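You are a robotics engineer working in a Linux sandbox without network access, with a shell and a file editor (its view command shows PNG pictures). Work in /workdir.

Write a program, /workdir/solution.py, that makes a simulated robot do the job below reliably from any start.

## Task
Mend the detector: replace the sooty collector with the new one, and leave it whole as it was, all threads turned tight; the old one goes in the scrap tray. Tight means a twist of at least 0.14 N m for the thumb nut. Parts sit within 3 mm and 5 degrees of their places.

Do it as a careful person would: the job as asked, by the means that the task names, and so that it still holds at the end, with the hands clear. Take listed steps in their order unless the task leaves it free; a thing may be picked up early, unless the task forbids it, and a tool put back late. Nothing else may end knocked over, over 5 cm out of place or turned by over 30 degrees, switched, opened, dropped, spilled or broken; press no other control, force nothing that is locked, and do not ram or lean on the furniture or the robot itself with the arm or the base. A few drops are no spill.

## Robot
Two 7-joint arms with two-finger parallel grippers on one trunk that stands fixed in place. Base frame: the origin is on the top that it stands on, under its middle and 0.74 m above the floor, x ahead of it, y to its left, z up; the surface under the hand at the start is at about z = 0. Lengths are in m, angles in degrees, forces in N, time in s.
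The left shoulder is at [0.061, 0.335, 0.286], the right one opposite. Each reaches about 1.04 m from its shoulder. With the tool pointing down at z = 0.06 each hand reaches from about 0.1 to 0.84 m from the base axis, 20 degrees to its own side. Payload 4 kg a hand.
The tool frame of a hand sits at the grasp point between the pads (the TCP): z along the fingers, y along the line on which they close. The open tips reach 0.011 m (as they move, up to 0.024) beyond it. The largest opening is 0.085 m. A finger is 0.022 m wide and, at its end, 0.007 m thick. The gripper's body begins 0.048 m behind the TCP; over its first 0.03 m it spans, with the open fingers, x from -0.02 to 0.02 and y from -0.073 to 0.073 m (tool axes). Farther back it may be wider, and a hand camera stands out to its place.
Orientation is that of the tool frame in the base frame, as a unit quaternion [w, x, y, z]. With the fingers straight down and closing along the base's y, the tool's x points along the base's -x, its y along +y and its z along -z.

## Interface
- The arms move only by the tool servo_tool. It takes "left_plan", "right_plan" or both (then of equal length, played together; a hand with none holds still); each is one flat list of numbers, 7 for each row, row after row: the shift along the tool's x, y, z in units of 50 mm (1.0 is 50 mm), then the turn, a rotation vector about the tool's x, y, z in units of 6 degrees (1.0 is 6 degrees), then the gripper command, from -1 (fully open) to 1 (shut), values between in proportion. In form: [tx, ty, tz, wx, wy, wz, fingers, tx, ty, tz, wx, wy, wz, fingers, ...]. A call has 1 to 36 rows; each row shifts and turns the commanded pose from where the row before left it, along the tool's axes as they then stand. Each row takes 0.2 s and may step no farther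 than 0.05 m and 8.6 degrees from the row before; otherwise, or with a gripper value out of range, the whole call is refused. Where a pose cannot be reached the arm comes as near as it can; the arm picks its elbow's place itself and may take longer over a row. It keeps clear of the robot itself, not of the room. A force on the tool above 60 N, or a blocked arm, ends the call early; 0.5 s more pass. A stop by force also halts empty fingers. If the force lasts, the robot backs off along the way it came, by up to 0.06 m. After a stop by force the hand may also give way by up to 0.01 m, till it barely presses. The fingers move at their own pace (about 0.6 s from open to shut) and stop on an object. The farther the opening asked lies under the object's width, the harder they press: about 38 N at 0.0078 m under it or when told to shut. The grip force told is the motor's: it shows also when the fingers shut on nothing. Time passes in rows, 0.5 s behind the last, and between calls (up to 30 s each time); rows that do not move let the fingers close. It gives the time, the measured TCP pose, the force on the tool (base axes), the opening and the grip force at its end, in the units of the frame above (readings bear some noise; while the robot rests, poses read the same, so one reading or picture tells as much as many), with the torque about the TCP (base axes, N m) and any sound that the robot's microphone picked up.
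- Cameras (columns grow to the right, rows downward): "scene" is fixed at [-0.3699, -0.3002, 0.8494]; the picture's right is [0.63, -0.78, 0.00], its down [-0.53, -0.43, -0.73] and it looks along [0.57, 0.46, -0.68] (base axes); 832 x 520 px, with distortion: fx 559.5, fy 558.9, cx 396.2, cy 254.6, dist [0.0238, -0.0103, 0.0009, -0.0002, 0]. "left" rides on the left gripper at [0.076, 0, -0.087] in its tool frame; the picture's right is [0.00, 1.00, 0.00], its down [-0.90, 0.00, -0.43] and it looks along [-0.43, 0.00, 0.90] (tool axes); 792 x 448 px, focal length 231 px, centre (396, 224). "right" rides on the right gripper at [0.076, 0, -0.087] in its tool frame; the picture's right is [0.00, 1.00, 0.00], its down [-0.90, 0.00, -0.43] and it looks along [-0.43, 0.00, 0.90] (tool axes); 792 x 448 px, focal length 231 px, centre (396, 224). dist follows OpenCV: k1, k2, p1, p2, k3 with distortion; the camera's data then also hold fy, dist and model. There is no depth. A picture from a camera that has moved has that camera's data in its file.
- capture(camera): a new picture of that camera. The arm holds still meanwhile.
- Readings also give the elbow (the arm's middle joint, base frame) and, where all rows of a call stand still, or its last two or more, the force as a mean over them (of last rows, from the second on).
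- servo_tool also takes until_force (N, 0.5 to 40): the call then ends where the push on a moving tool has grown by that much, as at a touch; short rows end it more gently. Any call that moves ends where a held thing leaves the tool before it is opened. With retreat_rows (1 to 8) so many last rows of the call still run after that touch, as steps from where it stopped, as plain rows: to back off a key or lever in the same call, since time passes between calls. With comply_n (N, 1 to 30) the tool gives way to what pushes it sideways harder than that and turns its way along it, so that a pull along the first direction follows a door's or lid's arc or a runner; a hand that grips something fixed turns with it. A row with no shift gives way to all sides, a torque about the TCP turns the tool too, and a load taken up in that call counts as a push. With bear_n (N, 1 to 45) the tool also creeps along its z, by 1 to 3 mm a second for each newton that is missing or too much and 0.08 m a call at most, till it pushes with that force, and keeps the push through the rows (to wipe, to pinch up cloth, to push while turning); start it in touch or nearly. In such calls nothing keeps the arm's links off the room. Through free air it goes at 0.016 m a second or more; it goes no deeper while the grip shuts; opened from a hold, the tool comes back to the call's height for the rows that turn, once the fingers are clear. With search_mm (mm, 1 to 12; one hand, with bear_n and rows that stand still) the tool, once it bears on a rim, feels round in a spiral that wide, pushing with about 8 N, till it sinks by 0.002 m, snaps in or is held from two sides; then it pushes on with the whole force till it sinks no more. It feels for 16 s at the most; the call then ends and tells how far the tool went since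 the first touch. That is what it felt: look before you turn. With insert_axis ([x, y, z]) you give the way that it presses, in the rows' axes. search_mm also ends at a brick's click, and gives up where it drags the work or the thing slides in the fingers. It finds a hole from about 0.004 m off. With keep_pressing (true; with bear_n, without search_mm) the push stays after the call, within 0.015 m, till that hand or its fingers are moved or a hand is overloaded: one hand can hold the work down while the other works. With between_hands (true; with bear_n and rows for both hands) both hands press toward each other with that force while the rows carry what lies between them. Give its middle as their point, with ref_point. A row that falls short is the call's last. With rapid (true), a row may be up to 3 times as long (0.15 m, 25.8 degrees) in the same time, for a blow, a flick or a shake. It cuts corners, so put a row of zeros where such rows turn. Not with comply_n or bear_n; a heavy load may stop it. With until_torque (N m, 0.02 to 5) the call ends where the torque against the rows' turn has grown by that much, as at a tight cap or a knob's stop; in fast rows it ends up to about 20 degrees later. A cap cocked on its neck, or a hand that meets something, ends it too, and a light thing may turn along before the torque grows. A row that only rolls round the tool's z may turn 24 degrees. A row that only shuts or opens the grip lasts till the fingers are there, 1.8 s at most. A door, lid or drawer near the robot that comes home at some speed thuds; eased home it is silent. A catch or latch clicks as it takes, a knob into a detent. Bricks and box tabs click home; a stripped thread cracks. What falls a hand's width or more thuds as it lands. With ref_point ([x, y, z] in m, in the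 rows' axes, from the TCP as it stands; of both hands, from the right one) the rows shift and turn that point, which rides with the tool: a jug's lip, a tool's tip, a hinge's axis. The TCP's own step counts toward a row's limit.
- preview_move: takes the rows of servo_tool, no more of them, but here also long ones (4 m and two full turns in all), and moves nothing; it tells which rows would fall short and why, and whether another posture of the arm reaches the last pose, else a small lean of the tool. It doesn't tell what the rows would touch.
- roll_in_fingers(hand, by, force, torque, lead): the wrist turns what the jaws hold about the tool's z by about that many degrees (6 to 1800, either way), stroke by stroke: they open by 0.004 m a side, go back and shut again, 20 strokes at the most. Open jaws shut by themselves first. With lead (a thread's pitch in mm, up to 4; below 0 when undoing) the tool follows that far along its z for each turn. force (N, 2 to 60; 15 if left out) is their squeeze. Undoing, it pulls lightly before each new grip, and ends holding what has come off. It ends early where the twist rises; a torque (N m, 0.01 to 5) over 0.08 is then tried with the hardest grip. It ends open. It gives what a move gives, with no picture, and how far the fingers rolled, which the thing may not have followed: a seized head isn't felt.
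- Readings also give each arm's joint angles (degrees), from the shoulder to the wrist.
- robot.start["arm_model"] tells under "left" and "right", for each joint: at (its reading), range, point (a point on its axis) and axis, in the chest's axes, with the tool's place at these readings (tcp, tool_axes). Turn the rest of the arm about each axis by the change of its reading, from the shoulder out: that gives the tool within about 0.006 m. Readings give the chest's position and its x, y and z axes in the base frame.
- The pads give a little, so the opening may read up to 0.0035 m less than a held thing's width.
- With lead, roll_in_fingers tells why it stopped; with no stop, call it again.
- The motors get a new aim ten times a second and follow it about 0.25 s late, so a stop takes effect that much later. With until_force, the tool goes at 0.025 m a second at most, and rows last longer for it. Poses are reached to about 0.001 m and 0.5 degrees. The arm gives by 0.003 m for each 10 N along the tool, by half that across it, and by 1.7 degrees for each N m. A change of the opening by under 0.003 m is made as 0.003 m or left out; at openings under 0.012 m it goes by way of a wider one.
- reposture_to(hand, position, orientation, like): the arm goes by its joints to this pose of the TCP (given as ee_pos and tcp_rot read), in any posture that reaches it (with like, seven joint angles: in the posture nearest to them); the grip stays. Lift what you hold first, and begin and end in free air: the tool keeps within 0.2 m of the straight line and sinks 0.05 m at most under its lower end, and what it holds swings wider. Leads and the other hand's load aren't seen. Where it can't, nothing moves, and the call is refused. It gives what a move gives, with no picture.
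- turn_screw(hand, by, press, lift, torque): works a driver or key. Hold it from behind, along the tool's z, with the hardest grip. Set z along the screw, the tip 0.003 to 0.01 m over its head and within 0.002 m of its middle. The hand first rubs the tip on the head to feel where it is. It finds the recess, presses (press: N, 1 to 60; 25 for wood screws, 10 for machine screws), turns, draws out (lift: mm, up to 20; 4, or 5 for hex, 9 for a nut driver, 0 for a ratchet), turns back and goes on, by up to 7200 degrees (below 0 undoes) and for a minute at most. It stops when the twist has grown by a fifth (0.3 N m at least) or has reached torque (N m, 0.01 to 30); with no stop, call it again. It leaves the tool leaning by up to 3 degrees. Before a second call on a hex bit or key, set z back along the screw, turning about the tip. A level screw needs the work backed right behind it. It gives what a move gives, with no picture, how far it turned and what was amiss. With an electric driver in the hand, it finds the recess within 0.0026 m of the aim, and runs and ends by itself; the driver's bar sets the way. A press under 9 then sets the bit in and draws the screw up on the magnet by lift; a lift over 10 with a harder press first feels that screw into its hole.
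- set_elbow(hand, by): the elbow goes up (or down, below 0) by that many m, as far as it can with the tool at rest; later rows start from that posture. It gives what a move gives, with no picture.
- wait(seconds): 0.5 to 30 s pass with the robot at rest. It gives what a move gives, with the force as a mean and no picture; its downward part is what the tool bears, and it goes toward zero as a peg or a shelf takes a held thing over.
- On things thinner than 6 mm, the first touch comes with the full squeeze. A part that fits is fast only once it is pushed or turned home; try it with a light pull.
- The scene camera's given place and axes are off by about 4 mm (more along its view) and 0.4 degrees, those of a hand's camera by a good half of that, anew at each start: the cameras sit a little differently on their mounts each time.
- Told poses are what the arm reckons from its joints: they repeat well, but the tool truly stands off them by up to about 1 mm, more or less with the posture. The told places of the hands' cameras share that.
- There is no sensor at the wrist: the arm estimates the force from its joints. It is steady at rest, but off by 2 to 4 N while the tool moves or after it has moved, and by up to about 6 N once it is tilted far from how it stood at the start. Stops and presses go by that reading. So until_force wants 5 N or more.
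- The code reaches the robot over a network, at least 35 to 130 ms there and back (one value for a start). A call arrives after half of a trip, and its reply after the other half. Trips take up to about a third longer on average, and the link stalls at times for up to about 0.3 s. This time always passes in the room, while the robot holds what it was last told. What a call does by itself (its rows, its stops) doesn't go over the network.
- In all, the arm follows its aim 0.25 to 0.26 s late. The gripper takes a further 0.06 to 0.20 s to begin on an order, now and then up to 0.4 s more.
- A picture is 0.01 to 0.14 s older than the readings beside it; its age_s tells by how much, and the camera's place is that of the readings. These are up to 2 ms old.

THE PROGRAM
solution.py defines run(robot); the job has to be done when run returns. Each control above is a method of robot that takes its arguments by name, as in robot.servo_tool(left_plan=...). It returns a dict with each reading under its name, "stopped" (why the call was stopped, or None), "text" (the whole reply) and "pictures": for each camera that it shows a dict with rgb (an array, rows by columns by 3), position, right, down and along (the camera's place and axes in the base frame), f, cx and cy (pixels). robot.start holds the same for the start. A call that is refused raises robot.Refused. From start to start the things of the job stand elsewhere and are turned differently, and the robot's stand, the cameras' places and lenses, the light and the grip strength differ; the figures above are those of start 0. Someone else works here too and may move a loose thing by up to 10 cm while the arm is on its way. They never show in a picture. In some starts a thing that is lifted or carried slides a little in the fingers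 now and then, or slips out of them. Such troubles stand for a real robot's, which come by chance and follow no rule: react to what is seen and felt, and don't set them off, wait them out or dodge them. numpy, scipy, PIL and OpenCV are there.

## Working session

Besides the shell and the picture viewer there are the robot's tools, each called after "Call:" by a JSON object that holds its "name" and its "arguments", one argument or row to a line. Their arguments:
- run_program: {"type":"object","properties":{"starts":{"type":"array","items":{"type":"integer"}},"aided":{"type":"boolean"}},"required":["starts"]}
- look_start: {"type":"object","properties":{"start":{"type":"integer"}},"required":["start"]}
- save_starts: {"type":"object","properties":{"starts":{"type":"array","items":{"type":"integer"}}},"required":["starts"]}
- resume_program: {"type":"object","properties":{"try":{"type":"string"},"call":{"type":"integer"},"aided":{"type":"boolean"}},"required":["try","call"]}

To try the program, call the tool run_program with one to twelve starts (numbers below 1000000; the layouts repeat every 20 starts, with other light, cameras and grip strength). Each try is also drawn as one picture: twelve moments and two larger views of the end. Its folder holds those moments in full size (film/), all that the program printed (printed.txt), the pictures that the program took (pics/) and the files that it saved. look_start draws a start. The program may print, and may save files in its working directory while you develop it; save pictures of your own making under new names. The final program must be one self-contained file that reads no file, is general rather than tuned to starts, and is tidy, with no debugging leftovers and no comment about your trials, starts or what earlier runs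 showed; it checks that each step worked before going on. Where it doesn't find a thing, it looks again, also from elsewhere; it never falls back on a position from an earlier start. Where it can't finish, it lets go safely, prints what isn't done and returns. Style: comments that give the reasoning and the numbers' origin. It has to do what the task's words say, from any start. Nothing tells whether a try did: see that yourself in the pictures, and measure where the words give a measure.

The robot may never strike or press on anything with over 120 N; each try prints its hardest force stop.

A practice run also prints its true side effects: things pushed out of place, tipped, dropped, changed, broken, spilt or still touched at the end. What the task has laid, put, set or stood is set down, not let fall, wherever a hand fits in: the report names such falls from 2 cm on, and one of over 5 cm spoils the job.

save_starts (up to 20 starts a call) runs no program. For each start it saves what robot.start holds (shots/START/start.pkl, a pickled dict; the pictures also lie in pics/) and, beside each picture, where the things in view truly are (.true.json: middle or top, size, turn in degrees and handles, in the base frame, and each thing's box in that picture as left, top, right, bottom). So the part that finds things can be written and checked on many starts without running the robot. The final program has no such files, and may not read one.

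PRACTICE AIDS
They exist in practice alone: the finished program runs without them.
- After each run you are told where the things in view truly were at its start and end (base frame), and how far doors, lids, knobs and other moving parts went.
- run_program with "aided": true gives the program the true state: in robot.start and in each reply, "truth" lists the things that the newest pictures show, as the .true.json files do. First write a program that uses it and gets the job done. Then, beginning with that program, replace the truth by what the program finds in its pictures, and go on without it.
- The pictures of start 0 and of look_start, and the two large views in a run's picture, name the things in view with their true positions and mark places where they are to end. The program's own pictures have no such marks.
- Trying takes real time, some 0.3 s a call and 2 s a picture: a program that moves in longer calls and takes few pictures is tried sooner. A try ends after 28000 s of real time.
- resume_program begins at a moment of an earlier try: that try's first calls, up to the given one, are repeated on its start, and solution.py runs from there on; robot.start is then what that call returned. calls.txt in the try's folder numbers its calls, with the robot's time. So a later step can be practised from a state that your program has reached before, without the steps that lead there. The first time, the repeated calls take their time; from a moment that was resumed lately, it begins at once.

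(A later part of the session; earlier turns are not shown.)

```bash
cd /workdir && ls && ls runs | tail -40 && wc -l src/*.py dev/*.py && cat build.sh
```

```text
__pycache__
build.sh
dev
pics
runs
shots
solution.py
src
start0
016_start1
016_start10
016_start18
016_start19
016_start2
016_start3
016_start4
016_start5
016_start6
016_start7
016_start8
016_start9
017_start0
017_start1
017_start19
017_start5
018_start0
018_start1
018_start19
018_start5
019_start0
019_start1
019_start5
019_start6
020_start0
020_start1
020_start11
020_start12
020_start13
020_start14
020_start5
020_start6
021_start13
021_start15
021_start2
021_start3
021_start4
021_start7
021_start8
021_start9
   44 src/a_head.py
   27 src/b_parts.py
  229 src/c_vision.py
  151 src/d_hand.py
  107 src/e_bench.py
  597 src/f_job.py
   64 dev/base.py
   20 dev/data.py
   11 dev/e1.py
   37 dev/e10.py
   13 dev/e11.py
   21 dev/e12.py
   22 dev/e13.py
   15 dev/e14.py
   39 dev/e15.py
   18 dev/e2.py
   14 dev/e3.py
    8 dev/e4.py
   21 dev/e5.py
   35 dev/e6.py
   14 dev/e7.py
   24 dev/e8.py
   28 dev/e9.py
  122 dev/mock.py
   15 dev/mont.py
   55 dev/shim.py
   14 dev/util.py
   55 dev/v1.py
   25 dev/v2.py
 1845 total
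#!/bin/bash
cd /workdir; cat src/[a-f]_*.py "$@" > solution.py; python -m py_compile solution.py && wc -l solution.py
```

```bash
cd /workdir && cat src/a_head.py src/b_parts.py
```

```text
"""Replace the sooty collector of the flame detector and put the detector together again.

From the bottom up the detector is: base, lower insulator ring, collector, upper ring, chimney,
clamp plate and two thumb nuts. One hand takes it apart down to the collector, stands the parts on
bare table, sets the old collector into the scrap tray and builds the stack up again on the new one.
All places come from the camera on that hand. Lengths are in m and angles in degrees.
"""
from dataclasses import dataclass, field

import cv2
import numpy as np
from scipy import ndimage
from scipy.optimize import least_squares
from scipy.spatial.transform import Rotation

UP = np.array([0.0, 0.0, 1.0])


class Failure(Exception):
    """A step that could not be done; the text says which."""


def turn(axis, degrees):
    return Rotation.from_euler(axis, degrees, degrees=True).as_matrix()


def heading(degrees):
    """The level unit vectors at these angles from the base's x."""
    a = np.radians(degrees)
    return np.stack([np.cos(a), np.sin(a), np.zeros_like(a)], axis=-1)


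def wrap(degrees, period=360.0):
    return (degrees + period / 2) % period - period / 2


def at_height(point, z):
    return np.array([point[0], point[1], z])


def apart(a, b):
    """The distance of two points as seen from above."""
    return float(np.hypot(a[0] - b[0], a[1] - b[1]))


# ------------------------------------------------------------------------------------------------
# The parts. Sizes were measured with the hand camera and the jaws; heights count from a part's foot.
# ------------------------------------------------------------------------------------------------

@dataclass(frozen=True)
class Kind:
    name: str
    height: float
    radius: float      # of its widest section (the plate: half its width)
    width: float       # what the jaws read when they hold it
    grip: float        # height of the TCP when it is held; the tips reach 0.023 below the TCP
    seat: float        # height of its foot above the table when it is in place on the detector
    channel: str       # the colour channel in which it stands out
    rims: tuple = ()   # circles on its top face: (radius, +1 if it gets brighter outward, else -1)


NUT = Kind("thumb nut", 0.014, 0.011, 0.0216, 0.0265, 0.090, "warm", ((0.0032, 1), (0.0105, -1)))
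PLATE = Kind("clamp plate", 0.010, 0.021, 0.042, 0.0245, 0.080, "brass")
CHIMNEY = Kind("chimney", 0.066, 0.022, 0.028, 0.058, 0.050, "grey", ((0.0094, 1), (0.013, -1)))
RING = Kind("insulator ring", 0.014, 0.015, 0.0292, 0.026, 0.059, "grey", ((0.0082, 1), (0.0149, -1)))
COLLECTOR = Kind("collector", 0.044, 0.013, 0.0152, 0.039, 0.048, "grey", ((0.00485, 1), (0.0072, -1)))

PLATE_SIZE = np.array([0.128, 0.042])
STUD_OFFSET = 0.050                       # each stud from the detector's axis
TRAY_SIZE, TRAY_RIM, TRAY_FLOOR = np.array([0.130, 0.100]), 0.026, 0.004
```

```bash
cd /workdir && cat src/c_vision.py
```

```text
# ------------------------------------------------------------------------------------------------
# Seeing. There is no depth, but every part has a flat top at a known height, so pictures are
# resampled onto level planes, where its rims are true circles of known size.
# ------------------------------------------------------------------------------------------------

class Patch:
    """A level grid of points around a centre; rows run along y, columns along x."""

    def __init__(self, centre, half, step):
        self.step = step
        n = int(np.ceil(half / step))
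        self.origin = np.array(centre[:2], float) - n * step
        line = np.arange(2 * n + 1) * step
        self.xy = np.stack(np.meshgrid(line, line), axis=-1) + self.origin

    def at(self, z):
        return np.dstack([self.xy, np.full(self.xy.shape[:2], z)])

    def lookup(self, grid, points):
        """The values of a grid over this patch at the nearest cells to these points."""
        cell = np.clip(np.rint((points[..., :2] - self.origin) / self.step), 0, len(grid) - 1).astype(int)
        return grid[cell[..., 1], cell[..., 0]]

    def disc(self, radius):
        size = 2 * int(round(radius / self.step)) + 1
        return cv2.getStructuringElement(cv2.MORPH_ELLIPSE, (size, size))


class View:
    """A picture of the hand camera. `mount` is how the camera truly sits against its told place:
    a shift and a rotation vector in the camera's axes, one array shared by all views of a hand."""

    def __init__(self, picture, mount, table_colour=None):
        rgb = picture["rgb"].astype(np.float32)
        # The grey table fills most of the upper half of a picture, so it sets white and exposure.
        self.table_colour = np.median(rgb[:220], axis=(0, 1)) if table_colour is None else table_colour
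        r, g, b = np.moveaxis(rgb / self.table_colour.astype(np.float32), 2, 0)
        self.channels = {"grey": (r + g + b) / 3, "brass": (r + g) / 2 - b, "red": r - g, "warm": (r + g - b) / 2}
        self.told = np.array(picture["position"], float)
        axes = np.array([picture["right"], picture["down"], picture["along"]]).T
        self.axes = Rotation.from_matrix(axes).as_matrix()
        self.focal, self.centre = picture["f"], np.array([picture["cx"], picture["cy"]])
        self.mount = mount

    @property
    def eye(self):
        return self.told + self.axes @ self.mount[:3]

    def project(self, points):
        q = (points - self.eye) @ (self.axes @ Rotation.from_rotvec(self.mount[3:]).as_matrix())
        return q[..., :2] / np.maximum(q[..., 2:], 1e-3) * self.focal + self.centre

    def sample(self, channel, points):
        """A channel at a 2-D array of points; NaN where they lie outside the picture."""
        uv = self.project(points).astype(np.float32)
        return cv2.remap(self.channels[channel], uv[..., 0], uv[..., 1], cv2.INTER_CUBIC,
                         borderMode=cv2.BORDER_CONSTANT, borderValue=np.nan)

    def pixel(self, point):
        """The width of a pixel at this point."""
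        return float(np.linalg.norm(point - self.eye)) / self.focal


def rim_score(view, kind, foot, patch):
    """For each point of the patch, from -1 to 1: how well an upright part there would match."""
    top = foot + kind.height
    flat = view.sample(kind.channel, patch.at(top))
    gap = max(0.0012, 0.9 * view.pixel(at_height(view.eye, top)))   # far enough to span the blur
    directions = heading(np.arange(0, 360, 18.0))[:, :2]

    def shifted(offset):
        move = np.float32([[1, 0, offset[0] / patch.step], [0, 1, offset[1] / patch.step]])
        return cv2.warpAffine(flat, move, flat.shape[::-1], flags=cv2.INTER_LINEAR | cv2.WARP_INVERSE_MAP,
                              borderMode=cv2.BORDER_REPLICATE)

    score = np.zeros_like(flat)
    for radius, sign in kind.rims:
        for direction in directions:
            step = shifted((radius + gap) * direction) - shifted((radius - gap) * direction)
            # Saturating at a tenth of the table's brightness keeps one glint from outvoting the rest.
            score += np.nan_to_num(np.tanh(sign * step / 0.1))
    return score / (len(kind.rims) * len(directions))


def peaks(score, patch, count, spacing=0.012):
    """The highest local maxima as (score, point)."""
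    rows, cols = np.nonzero(score >= cv2.dilate(score, patch.disc(spacing)))
    best = np.argsort(-score[rows, cols])[:count]
    return [(float(score[rows[i], cols[i]]), patch.xy[rows[i], cols[i]]) for i in best]


def find_rectangle(mask, patch, size):
    """Where a rectangle is best filled by the mask and clear of it all round: (score, point, yaw)."""
    border = 0.012
    local = Patch((0, 0), np.hypot(*size) / 2 + 2 * border, patch.step).xy
    best = (-1.0, None, None)
    for yaw in np.arange(0, 180, 4.0):
        outside = (np.abs(local @ turn("z", yaw)[:2, :2]) - size / 2).max(axis=-1)
        inner, outer = outside < 0, (outside > border / 2) & (outside < 1.5 * border)
        kernel = (inner / inner.sum() - outer / outer.sum()).astype(np.float32)
        score = cv2.filter2D(mask.astype(np.float32), -1, kernel, borderType=cv2.BORDER_CONSTANT)
        cell = np.unravel_index(score.argmax(), score.shape)
        if score[cell] > best[0]:
            best = (float(score[cell]), patch.xy[cell], yaw)
    return best


def tinted(view, patch, z, channel, sign):
    """1 where the plane at height z is strongly coloured (blue plate, red tray), else 0;
    a half where the black gripper or the picture's border hides it."""
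    points = patch.at(z)
    grey, tint = (np.nan_to_num(view.sample(name, points)) for name in ("grey", channel))
    return np.where(sign * tint > 0.6 * grey + 0.05, 1.0, np.where(grey < 0.4, 0.5, 0.0))


def outline(kind, view, place):
    """The edges of a part at place = (x, y, foot, yaw): points, outward normals and signs."""
    centre, top = at_height(place, place[2]), place[2] + kind.height
    if kind.rims:
        normals = heading(np.arange(0, 360, 7.5))
        points = [at_height(centre, top) + radius * normals for radius, _ in kind.rims]
        signs = np.repeat([sign for _, sign in kind.rims], len(normals))
        return np.vstack(points), np.tile(normals, (len(points), 1)), signs
    points, normals = [], []
    for quarter, count in enumerate((10, 24, 10, 24)):
        normal, along = heading(place[3] + 90.0 * quarter), heading(place[3] + 90.0 * quarter + 90)
        out, length = np.roll(PLATE_SIZE, quarter) / 2
        middle = centre + out * normal
        # The plate's sides are blue too: where one faces the camera, blue ends at its lower edge.
        middle[2] = place[2] if normal @ (view.eye - middle) > 0 else top
        points.append(middle + np.linspace(-0.9, 0.9, count)[:, None] * length * along)
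        normals.append(np.tile(normal, (count, 1)))
    return np.vstack(points), np.vstack(normals), np.ones(68)


class Edges:
    """The picture's edges next to a part's outline, looked for within `reach` across it."""

    def __init__(self, view, kind, place, reach):
        self.view, self.kind = view, kind
        points, normals, signs = outline(kind, view, place)
        step, margin = 0.0001, 8
        offsets = np.arange(-round(reach / step) - margin, round(reach / step) + margin + 1) * step
        profiles = view.sample(kind.channel, points[:, None] + offsets[:, None] * normals[:, None])
        slopes = np.nan_to_num(ndimage.gaussian_filter1d(profiles, 3, axis=1, order=1, mode="nearest"))
        slopes = (slopes * signs[:, None])[:, margin:-margin]
        best = slopes.argmax(axis=1)
        found = points + offsets[best + margin, None] * normals
        self.pixels = view.project(found)
        tangents = view.project(found + step * np.cross(UP, normals)) - self.pixels
        self.across = tangents[:, ::-1] * [1, -1] / np.maximum(np.linalg.norm(tangents, axis=1), 1e-9)[:, None]
        self.outward = np.sign(((view.project(found + step * normals) - self.pixels) * self.across).sum(axis=1))
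        self.signs = signs
        # An edge counts in full from 8 % of the table's brightness a pixel; grain makes about 2 %.
        contrast = slopes.max(axis=1) / step * view.pixel(points[0])
        self.weights = np.clip(contrast / 0.08, 0, 1) * ((best > 0) & (best < slopes.shape[1] - 1))

    def misses(self, place, bloom):
        """In pixels. Blur makes bright faces look wider all round, by `bloom` pixels."""
        gaps = ((self.view.project(outline(self.kind, self.view, place)[0]) - self.pixels) * self.across).sum(axis=1)
        return gaps - bloom * self.signs * self.outward


def fit(views, kind, place, foot_doubt=0.0002):
    """Refine place = (x, y, foot, yaw) on the edges. Returns it and the share of edges that agree."""
    start = np.array([*place, 0.0])
    doubt = np.array([0.02, 0.02, foot_doubt, 20.0, 0.3])
    x = start
    for reach in (0.002, 0.0012) if kind.rims else (0.006, 0.003, 0.0012):
        edges = [Edges(view, kind, x[:4], reach) for view in views]

        def residuals(v):
            return np.concatenate([e.weights * e.misses(v[:4], v[4]) for e in edges] + [(v - start) / doubt])

        x = least_squares(residuals, x, loss="soft_l1", f_scale=0.3, x_scale=doubt).x
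    return x[:4], float(np.mean([e.weights * (np.abs(e.misses(x[:4], x[4])) < 0.7) for e in edges]))


def calibrate(views, centre, yaw):
    """Fit the camera's mount together with the places of both nuts and the chimney.

    Turning the hand about the vertical shows the mount's sideways error; the studs' known
    distance gives the scale and with it the camera's height. Returns the three places and the
    share of edges that agree.
    """
    kinds, mount = (NUT, NUT, CHIMNEY), views[0].mount
    spots = [centre + side * STUD_OFFSET * heading(yaw)[:2] for side in (-1, 1, 0)]
    # Each picture alone first, as the raw mount may be off by more than an edge search reaches.
    edges = []
    for view in views:
        for kind, spot in zip(kinds, spots):
            patch = Patch(spot, 0.014 + kind.radius, 0.001)
            score = rim_score(view, kind, kind.seat, patch)
            score[np.linalg.norm(patch.xy - spot, axis=-1) > 0.014] = -1
            seen, _ = fit([view], kind, (*peaks(score, patch, 1)[0][1], kind.seat, 0), foot_doubt=0.004)
            edges.append(Edges(view, kind, seen, 0.0012))

    def places(x):
        return [(*x[6 + 2 * i:8 + 2 * i], kind.seat, 0) for i, kind in enumerate(kinds)]

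    def misses(x):
        mount[:] = x[:6]
        return [e.misses(places(x)[i % 3], x[12]) for i, e in enumerate(edges)]

    def residuals(x):
        span = np.linalg.norm(x[6:8] - x[8:10]) - 2 * STUD_OFFSET
        priors = np.r_[x[:3] / 0.004, x[3:6] / 0.005, span / 0.00005, x[12] / 0.3]
        return np.concatenate([e.weights * m for e, m in zip(edges, misses(x))] + [priors])

    x = least_squares(residuals, np.r_[mount, np.ravel(spots), 0], loss="soft_l1", f_scale=0.3,
                      x_scale=np.r_[np.full(12, 0.001), 0.3]).x
    agree = np.mean([e.weights * (np.abs(m) < 0.7) for e, m in zip(edges, misses(x))])
    return [np.array(place) for place in places(x)], float(agree)


def bare_table(view, patch, seed):
    """Where the picture shows smooth grey table that hangs together with the cells in `seed`."""
    grey = cv2.GaussianBlur(view.channels["grey"], (0, 0), 1.2)
    slope = np.hypot(cv2.Sobel(grey, cv2.CV_32F, 1, 0), cv2.Sobel(grey, cv2.CV_32F, 0, 1)) / 8
    tint = cv2.GaussianBlur(np.hypot(view.channels["brass"], view.channels["red"]), (0, 0), 1.5)
    # Shadows and sheen change the table by under 2 % a pixel; the gripper is under 40 % as bright.
    view.channels["smooth"] = np.float32((slope < 0.02 * np.maximum(grey, 0.7)) & (tint < 0.15) & (grey > 0.4))
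    with np.errstate(invalid="ignore"):
        smooth = np.uint8(view.sample("smooth", patch.at(0.0)) > 0.5)
    # Opening cuts the narrow necks through which the table would leak into other pale faces.
    _, labels = cv2.connectedComponents(cv2.morphologyEx(smooth, cv2.MORPH_OPEN, patch.disc(0.010)))
    return np.isin(labels, np.unique(labels[seed])) & (labels > 0)
```

```bash
cd /workdir && cat src/d_hand.py src/e_bench.py
```

```text
# ------------------------------------------------------------------------------------------------
# The hand. A pose is (x, y, z, yaw, pitch): fingers down, leaned by pitch about the line on which
# they close, then turned by yaw about the vertical. Yaw is not wrapped, as the wrist winds up.
# ------------------------------------------------------------------------------------------------

SHUT = 1.0
TIPS = 0.024          # how far the fingertips reach beyond the TCP when they are nearly shut
TOUCH = 6.0           # N; the force estimate wanders by 2 to 4 N while the arm moves


class Slipped(Exception):
    """The part is not, or no longer, between the fingers."""


def orientation(pose):
    return turn("z", pose[3]) @ np.diag([-1.0, 1.0, -1.0]) @ turn("y", pose[4])


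def raised(pose, z):
    return np.r_[pose[:2], z, pose[3:]]


def between(start, end, step, degrees):
    """Evenly spaced poses from start (left out) to end."""
    count = max(np.linalg.norm((end - start)[:3]) / step, np.linalg.norm((end - start)[3:]) / degrees, 1)
    return list(np.linspace(start, end, int(np.ceil(count)) + 1)[1:])


def box_points(low, high, spacing=0.008):
    """Points all over the faces of a box."""
    lines = [np.linspace(a, b, int(np.ceil((b - a) / spacing)) + 1) for a, b in zip(low, high)]
    points = np.stack(np.meshgrid(*lines), axis=-1).reshape(-1, 3)
    return points[(np.isclose(points, low) | np.isclose(points, high)).any(axis=1)]


def hand_points(opening):
    """The hand's surface in its own frame, by the robot's data sheet and a little generous."""
    half = opening / 2
    wrist = [0.047 * heading(np.arange(0, 360, 15.0)) - z * UP for z in np.arange(0.078, 0.3, 0.025)]
    pad = box_points((-0.011, half, -0.018), (0.011, half + 0.008, TIPS))
    return np.vstack([pad, pad * [1, -1, 1],
                      box_points((-0.02, -half - 0.031, -0.048), (0.02, half + 0.031, -0.018)),   # links
                      box_points((-0.02, -0.073, -0.09), (0.02, 0.073, -0.048)),                  # body
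                      box_points((0.04, -0.047, -0.125), (0.095, 0.047, -0.078), 0.012),          # camera
                      *wrist])


class Hand:
    def __init__(self, robot, side):
        self.robot, self.side = robot, side
        self.shoulder = np.array([0.061, 0.335 if side == "left" else -0.335, 0.286])
        model = robot.start["arm_model"][side]
        # The arms mirror each other: the last joint counts with the yaw on one, against it on the other.
        self.joint_sense = -np.sign(np.dot(model["axis"][6], model["tool_axes"][2]))
        self.mount = np.zeros(6)
        self.table_colour = None
        self.fingers = -1.0
        self.expected_width = None      # set while something is carried
        self.wrist_offset = None
        self.read(robot.start)

    def read(self, reply):
        w, x, y, z = reply[self.side + "_tcp_rot"]
        self.axes = Rotation.from_quat([x, y, z, w]).as_matrix()
        yaw = np.degrees(np.arctan2(-self.axes[0, 1], self.axes[1, 1]))
        pitch = np.degrees(np.arctan2(self.axes[2, 0], -self.axes[2, 2]))
        self.pose = np.r_[reply[self.side + "_ee_pos"], yaw, pitch]
        # The last joint tells which of the yaws a full turn apart this is.
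        joint = self.joint_sense * reply[self.side + "_joint angles"][6]
        if self.wrist_offset is not None:
            self.pose[3] += 360 * round((joint - self.wrist_turn(self.pose)) / 360)
        self.wrist_offset = joint - self.pose[3] + self.swing(self.pose)
        self.opening = reply[self.side + "_opening"]
        self.stopped = reply.get("stopped")

    def look(self):
        self.read(self.robot.wait(seconds=0.5))     # the arm creeps on for a moment after a move
        view = View(self.robot.capture(camera=self.side)["pictures"][self.side], self.mount, self.table_colour)
        self.table_colour = view.table_colour
        return view

    def row(self, shift=(0, 0, 0), degrees=(0, 0, 0)):
        return [float(v) for v in (*np.divide(shift, 0.05), *np.divide(degrees, 6.0), self.fingers)]

    def rows_through(self, poses):
        position, axes, rows = self.pose[:3], self.axes, []
        for pose in poses:
            goal = orientation(pose)
            rows.append(self.row(axes.T @ (pose[:3] - position),
                                 Rotation.from_matrix(axes.T @ goal).as_rotvec(degrees=True)))
            position, axes = pose[:3], goal
        return rows

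    def play(self, rows, **options):
        """Run the rows; True if the robot ended them early."""
        for first in range(0, len(rows), 36):
            plan = [value for row in rows[first:first + 36] for value in row]
            self.read(self.robot.servo_tool(**{self.side + "_plan": plan}, **options))
            if self.expected_width and self.opening < self.expected_width - 0.005:
                self.expected_width = None
                raise Slipped
            if self.stopped:
                return True
        return False

    def move(self, *corners, step=0.04):
        """Through free air, resting for a row at each corner so that it isn't cut."""
        poses = [self.pose]
        for corner in corners:
            poses += between(poses[-1], corner, step, 7.5) + [corner]
        if self.play(self.rows_through(poses[1:])):
            raise Failure(f"the arm was stopped on its way: {self.stopped}")

    def feel(self, z, force=TOUCH, step=0.003, over=None):
        """Straight up or down to z, above the pose `over`; True if it met something before."""
        goal = raised(self.pose if over is None else over, z)
        return self.play(self.rows_through(between(self.pose, goal, step, 7.5)), until_force=force)

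    def set_opening(self, opening):
        """Shut with the full force for None, else go to that opening."""
        self.expected_width = None
        fingers = SHUT if opening is None else 1 - 2 * opening / 0.085
        if fingers != self.fingers:
            self.fingers = fingers
            self.play([self.row()])

    def can_follow(self, corners):
        """Whether the robot itself finds the whole way in reach and clear of its own body."""
        poses = [self.pose]
        for corner in corners:
            poses += between(poses[-1], corner, 0.08, 35.0)
        plan = [value for row in self.rows_through(poses[1:]) for value in row]
        try:
            return "fall short" not in self.robot.preview_move(**{self.side + "_plan": plan})["text"]
        except self.robot.Refused:
            return False

    def swing(self, pose):
        return np.degrees(np.arctan2(pose[1] - self.shoulder[1], pose[0] - self.shoulder[0]))

    def wrist_turn(self, pose):
        """The last joint's angle to expect at a pose: it makes up for the arm's swing as well."""
        return self.wrist_offset + pose[3] - self.swing(pose)

    def may_reach(self, pose):
        """A quick guess before the robot is asked. The wrist, 0.31 behind the TCP, can't come nearer
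        to the shoulder than 0.243 (the elbow's limit) nor go farther than 0.73."""
        wrist = pose[:3] - 0.31 * orientation(pose)[:, 2]
        return 0.255 < np.linalg.norm(wrist - self.shoulder) < 0.68 and abs(self.wrist_turn(pose)) < 155


# ------------------------------------------------------------------------------------------------
# The bench: what stands where, as a map of heights that the hand has to stay above.
# ------------------------------------------------------------------------------------------------

@dataclass(eq=False)
class Part:
    kind: Kind
    name: str
    place: np.ndarray          # (x, y, foot, yaw) where it was last seen or set down
    seated: bool = True        # on the detector


class Clearance:
    """How far a set of points stays from everything in a map of heights."""

    MARGINS = (0.002, 0.004, 0.007, 0.010, 0.015, 0.022)

    def __init__(self, patch, heights):
        self.patch = patch
        grown = [cv2.dilate(heights, patch.disc(margin)) for margin in self.MARGINS]
        # No margin is kept from the table and the tray's floor, since parts are set down on them.
        self.maps = np.dstack([np.where(g > TRAY_FLOOR + 0.001, g + margin, -0.001)
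                               for g, margin in zip(grown, self.MARGINS)])

    def of(self, points, pose):
        """The widest margin that these points of the hand's frame keep at a pose; 0 if none."""
        placed = points @ orientation(pose).T + pose[:3]
        kept = (self.patch.lookup(self.maps, placed) < placed[:, 2:]).all(axis=0)
        return max([0.0] + [margin for margin, ok in zip(self.MARGINS, kept) if ok])


class Bench:
    def __init__(self, centre, yaw):
        self.patch = Patch((0.15, 0.0), 0.5, 0.002)
        self.centre, self.yaw = centre, yaw        # the detector's axis and the line of its studs
        self.tray = None                           # (point, yaw)
        self.parts = []
        self.bare = np.zeros(self.patch.xy.shape[:2], bool)
        self.unknown = np.zeros(self.bare.shape, np.float32)

    def distance(self, centre, size=(0, 0), yaw=0.0):
        """From each cell to a rectangle, or to a point."""
        local = (self.patch.xy - centre[:2]) @ turn("z", yaw)[:2, :2]
        return np.linalg.norm(np.maximum(np.abs(local) - np.divide(size, 2), 0), axis=-1)

    def known_heights(self, without=()):
        heights = np.zeros(self.bare.shape, np.float32)

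        def add(height, centre, size=(0, 0), yaw=0.0, radius=0.0):
            covered = self.distance(np.asarray(centre), size, yaw) <= radius + self.patch.step / 2
            heights[covered] = np.maximum(heights[covered], height)

        # The robot: the post's foot, plate and mast, and the feet of both arms.
        add(0.07, (0.005, 0), radius=0.05)
        add(0.10, (-0.02, 0), (0.19, 0.06))
        add(0.60, (-0.045, 0), (0.10, 0), radius=0.018)
        for side in (-1, 1):
            add(0.60, (0.061, side * 0.335), radius=0.048)
        # The detector: block, ears, gas pipes (taken to be on both sides), socket and studs.
        add(0.030, self.centre, (0.140, 0.064), self.yaw)
        add(0.010, self.centre, (0.184, 0.022), self.yaw)
        add(0.022, self.centre, (0.060, 0.100), self.yaw)
        add(0.056, self.centre, radius=0.022)
        for side in (-1, 1):
            add(0.099, self.centre + side * STUD_OFFSET * heading(self.yaw)[:2], radius=0.004)
        if self.tray:
            add(TRAY_RIM, self.tray[0], TRAY_SIZE, self.tray[1])
            heights[self.distance(self.tray[0], TRAY_SIZE - 0.012, self.tray[1]) == 0] = TRAY_FLOOR
        for part in self.parts:
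            if part not in without:
                top = part.place[2] + part.kind.height
                if part.kind is PLATE:
                    add(top, part.place, PLATE_SIZE, part.place[3])
                else:
                    add(top, part.place, radius=part.kind.radius)
        return heights

    def clearance(self, without=()):
        return Clearance(self.patch, np.maximum(self.known_heights(without), self.unknown))

    def map_table(self, views):
        """Find the bare table. Whatever else is large and not a known thing counts as a wall that
        leans back like the leaflet, which stands 0.265 high and 20 degrees off the vertical."""
        known = self.known_heights()
        around = self.distance(self.centre, (0.184, 0.064), self.yaw)
        explained = np.zeros_like(self.bare)
        for view in views:
            self.bare |= bare_table(view, self.patch, (around > 0.01) & (around < 0.03)) & (known == 0)
            for z in np.arange(0, 0.25, 0.008):
                sight = self.patch.xy + (view.eye[:2] - self.patch.xy) * z / view.eye[2]
                explained |= self.patch.lookup(known, sight) > z
        explained = cv2.dilate(np.uint8(explained), self.patch.disc(0.008)) > 0
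        walls = cv2.morphologyEx(np.uint8(~self.bare & ~explained), cv2.MORPH_OPEN, self.patch.disc(0.03))
        depth = cv2.distanceTransform(walls, cv2.DIST_L2, 5) * self.patch.step
        self.unknown = np.minimum(depth * np.tan(np.radians(72)), 0.275).astype(np.float32)

    def room(self, without):
        """For each cell, how far the free table reaches around it."""
        room = cv2.distanceTransform(np.uint8(self.bare), cv2.DIST_L2, 5) * self.patch.step
        room = np.minimum(room, self.distance(self.tray[0], TRAY_SIZE, self.tray[1]) - 0.01)
        for part in self.parts:
            if not part.seated and part not in without:
                # The open fingers and their links need 0.025 beside a part to take it again.
                size = PLATE_SIZE if part.kind is PLATE else np.full(2, 2 * part.kind.radius)
                room = np.minimum(room, self.distance(part.place, size, part.place[3]) - 0.02)
        return room
```

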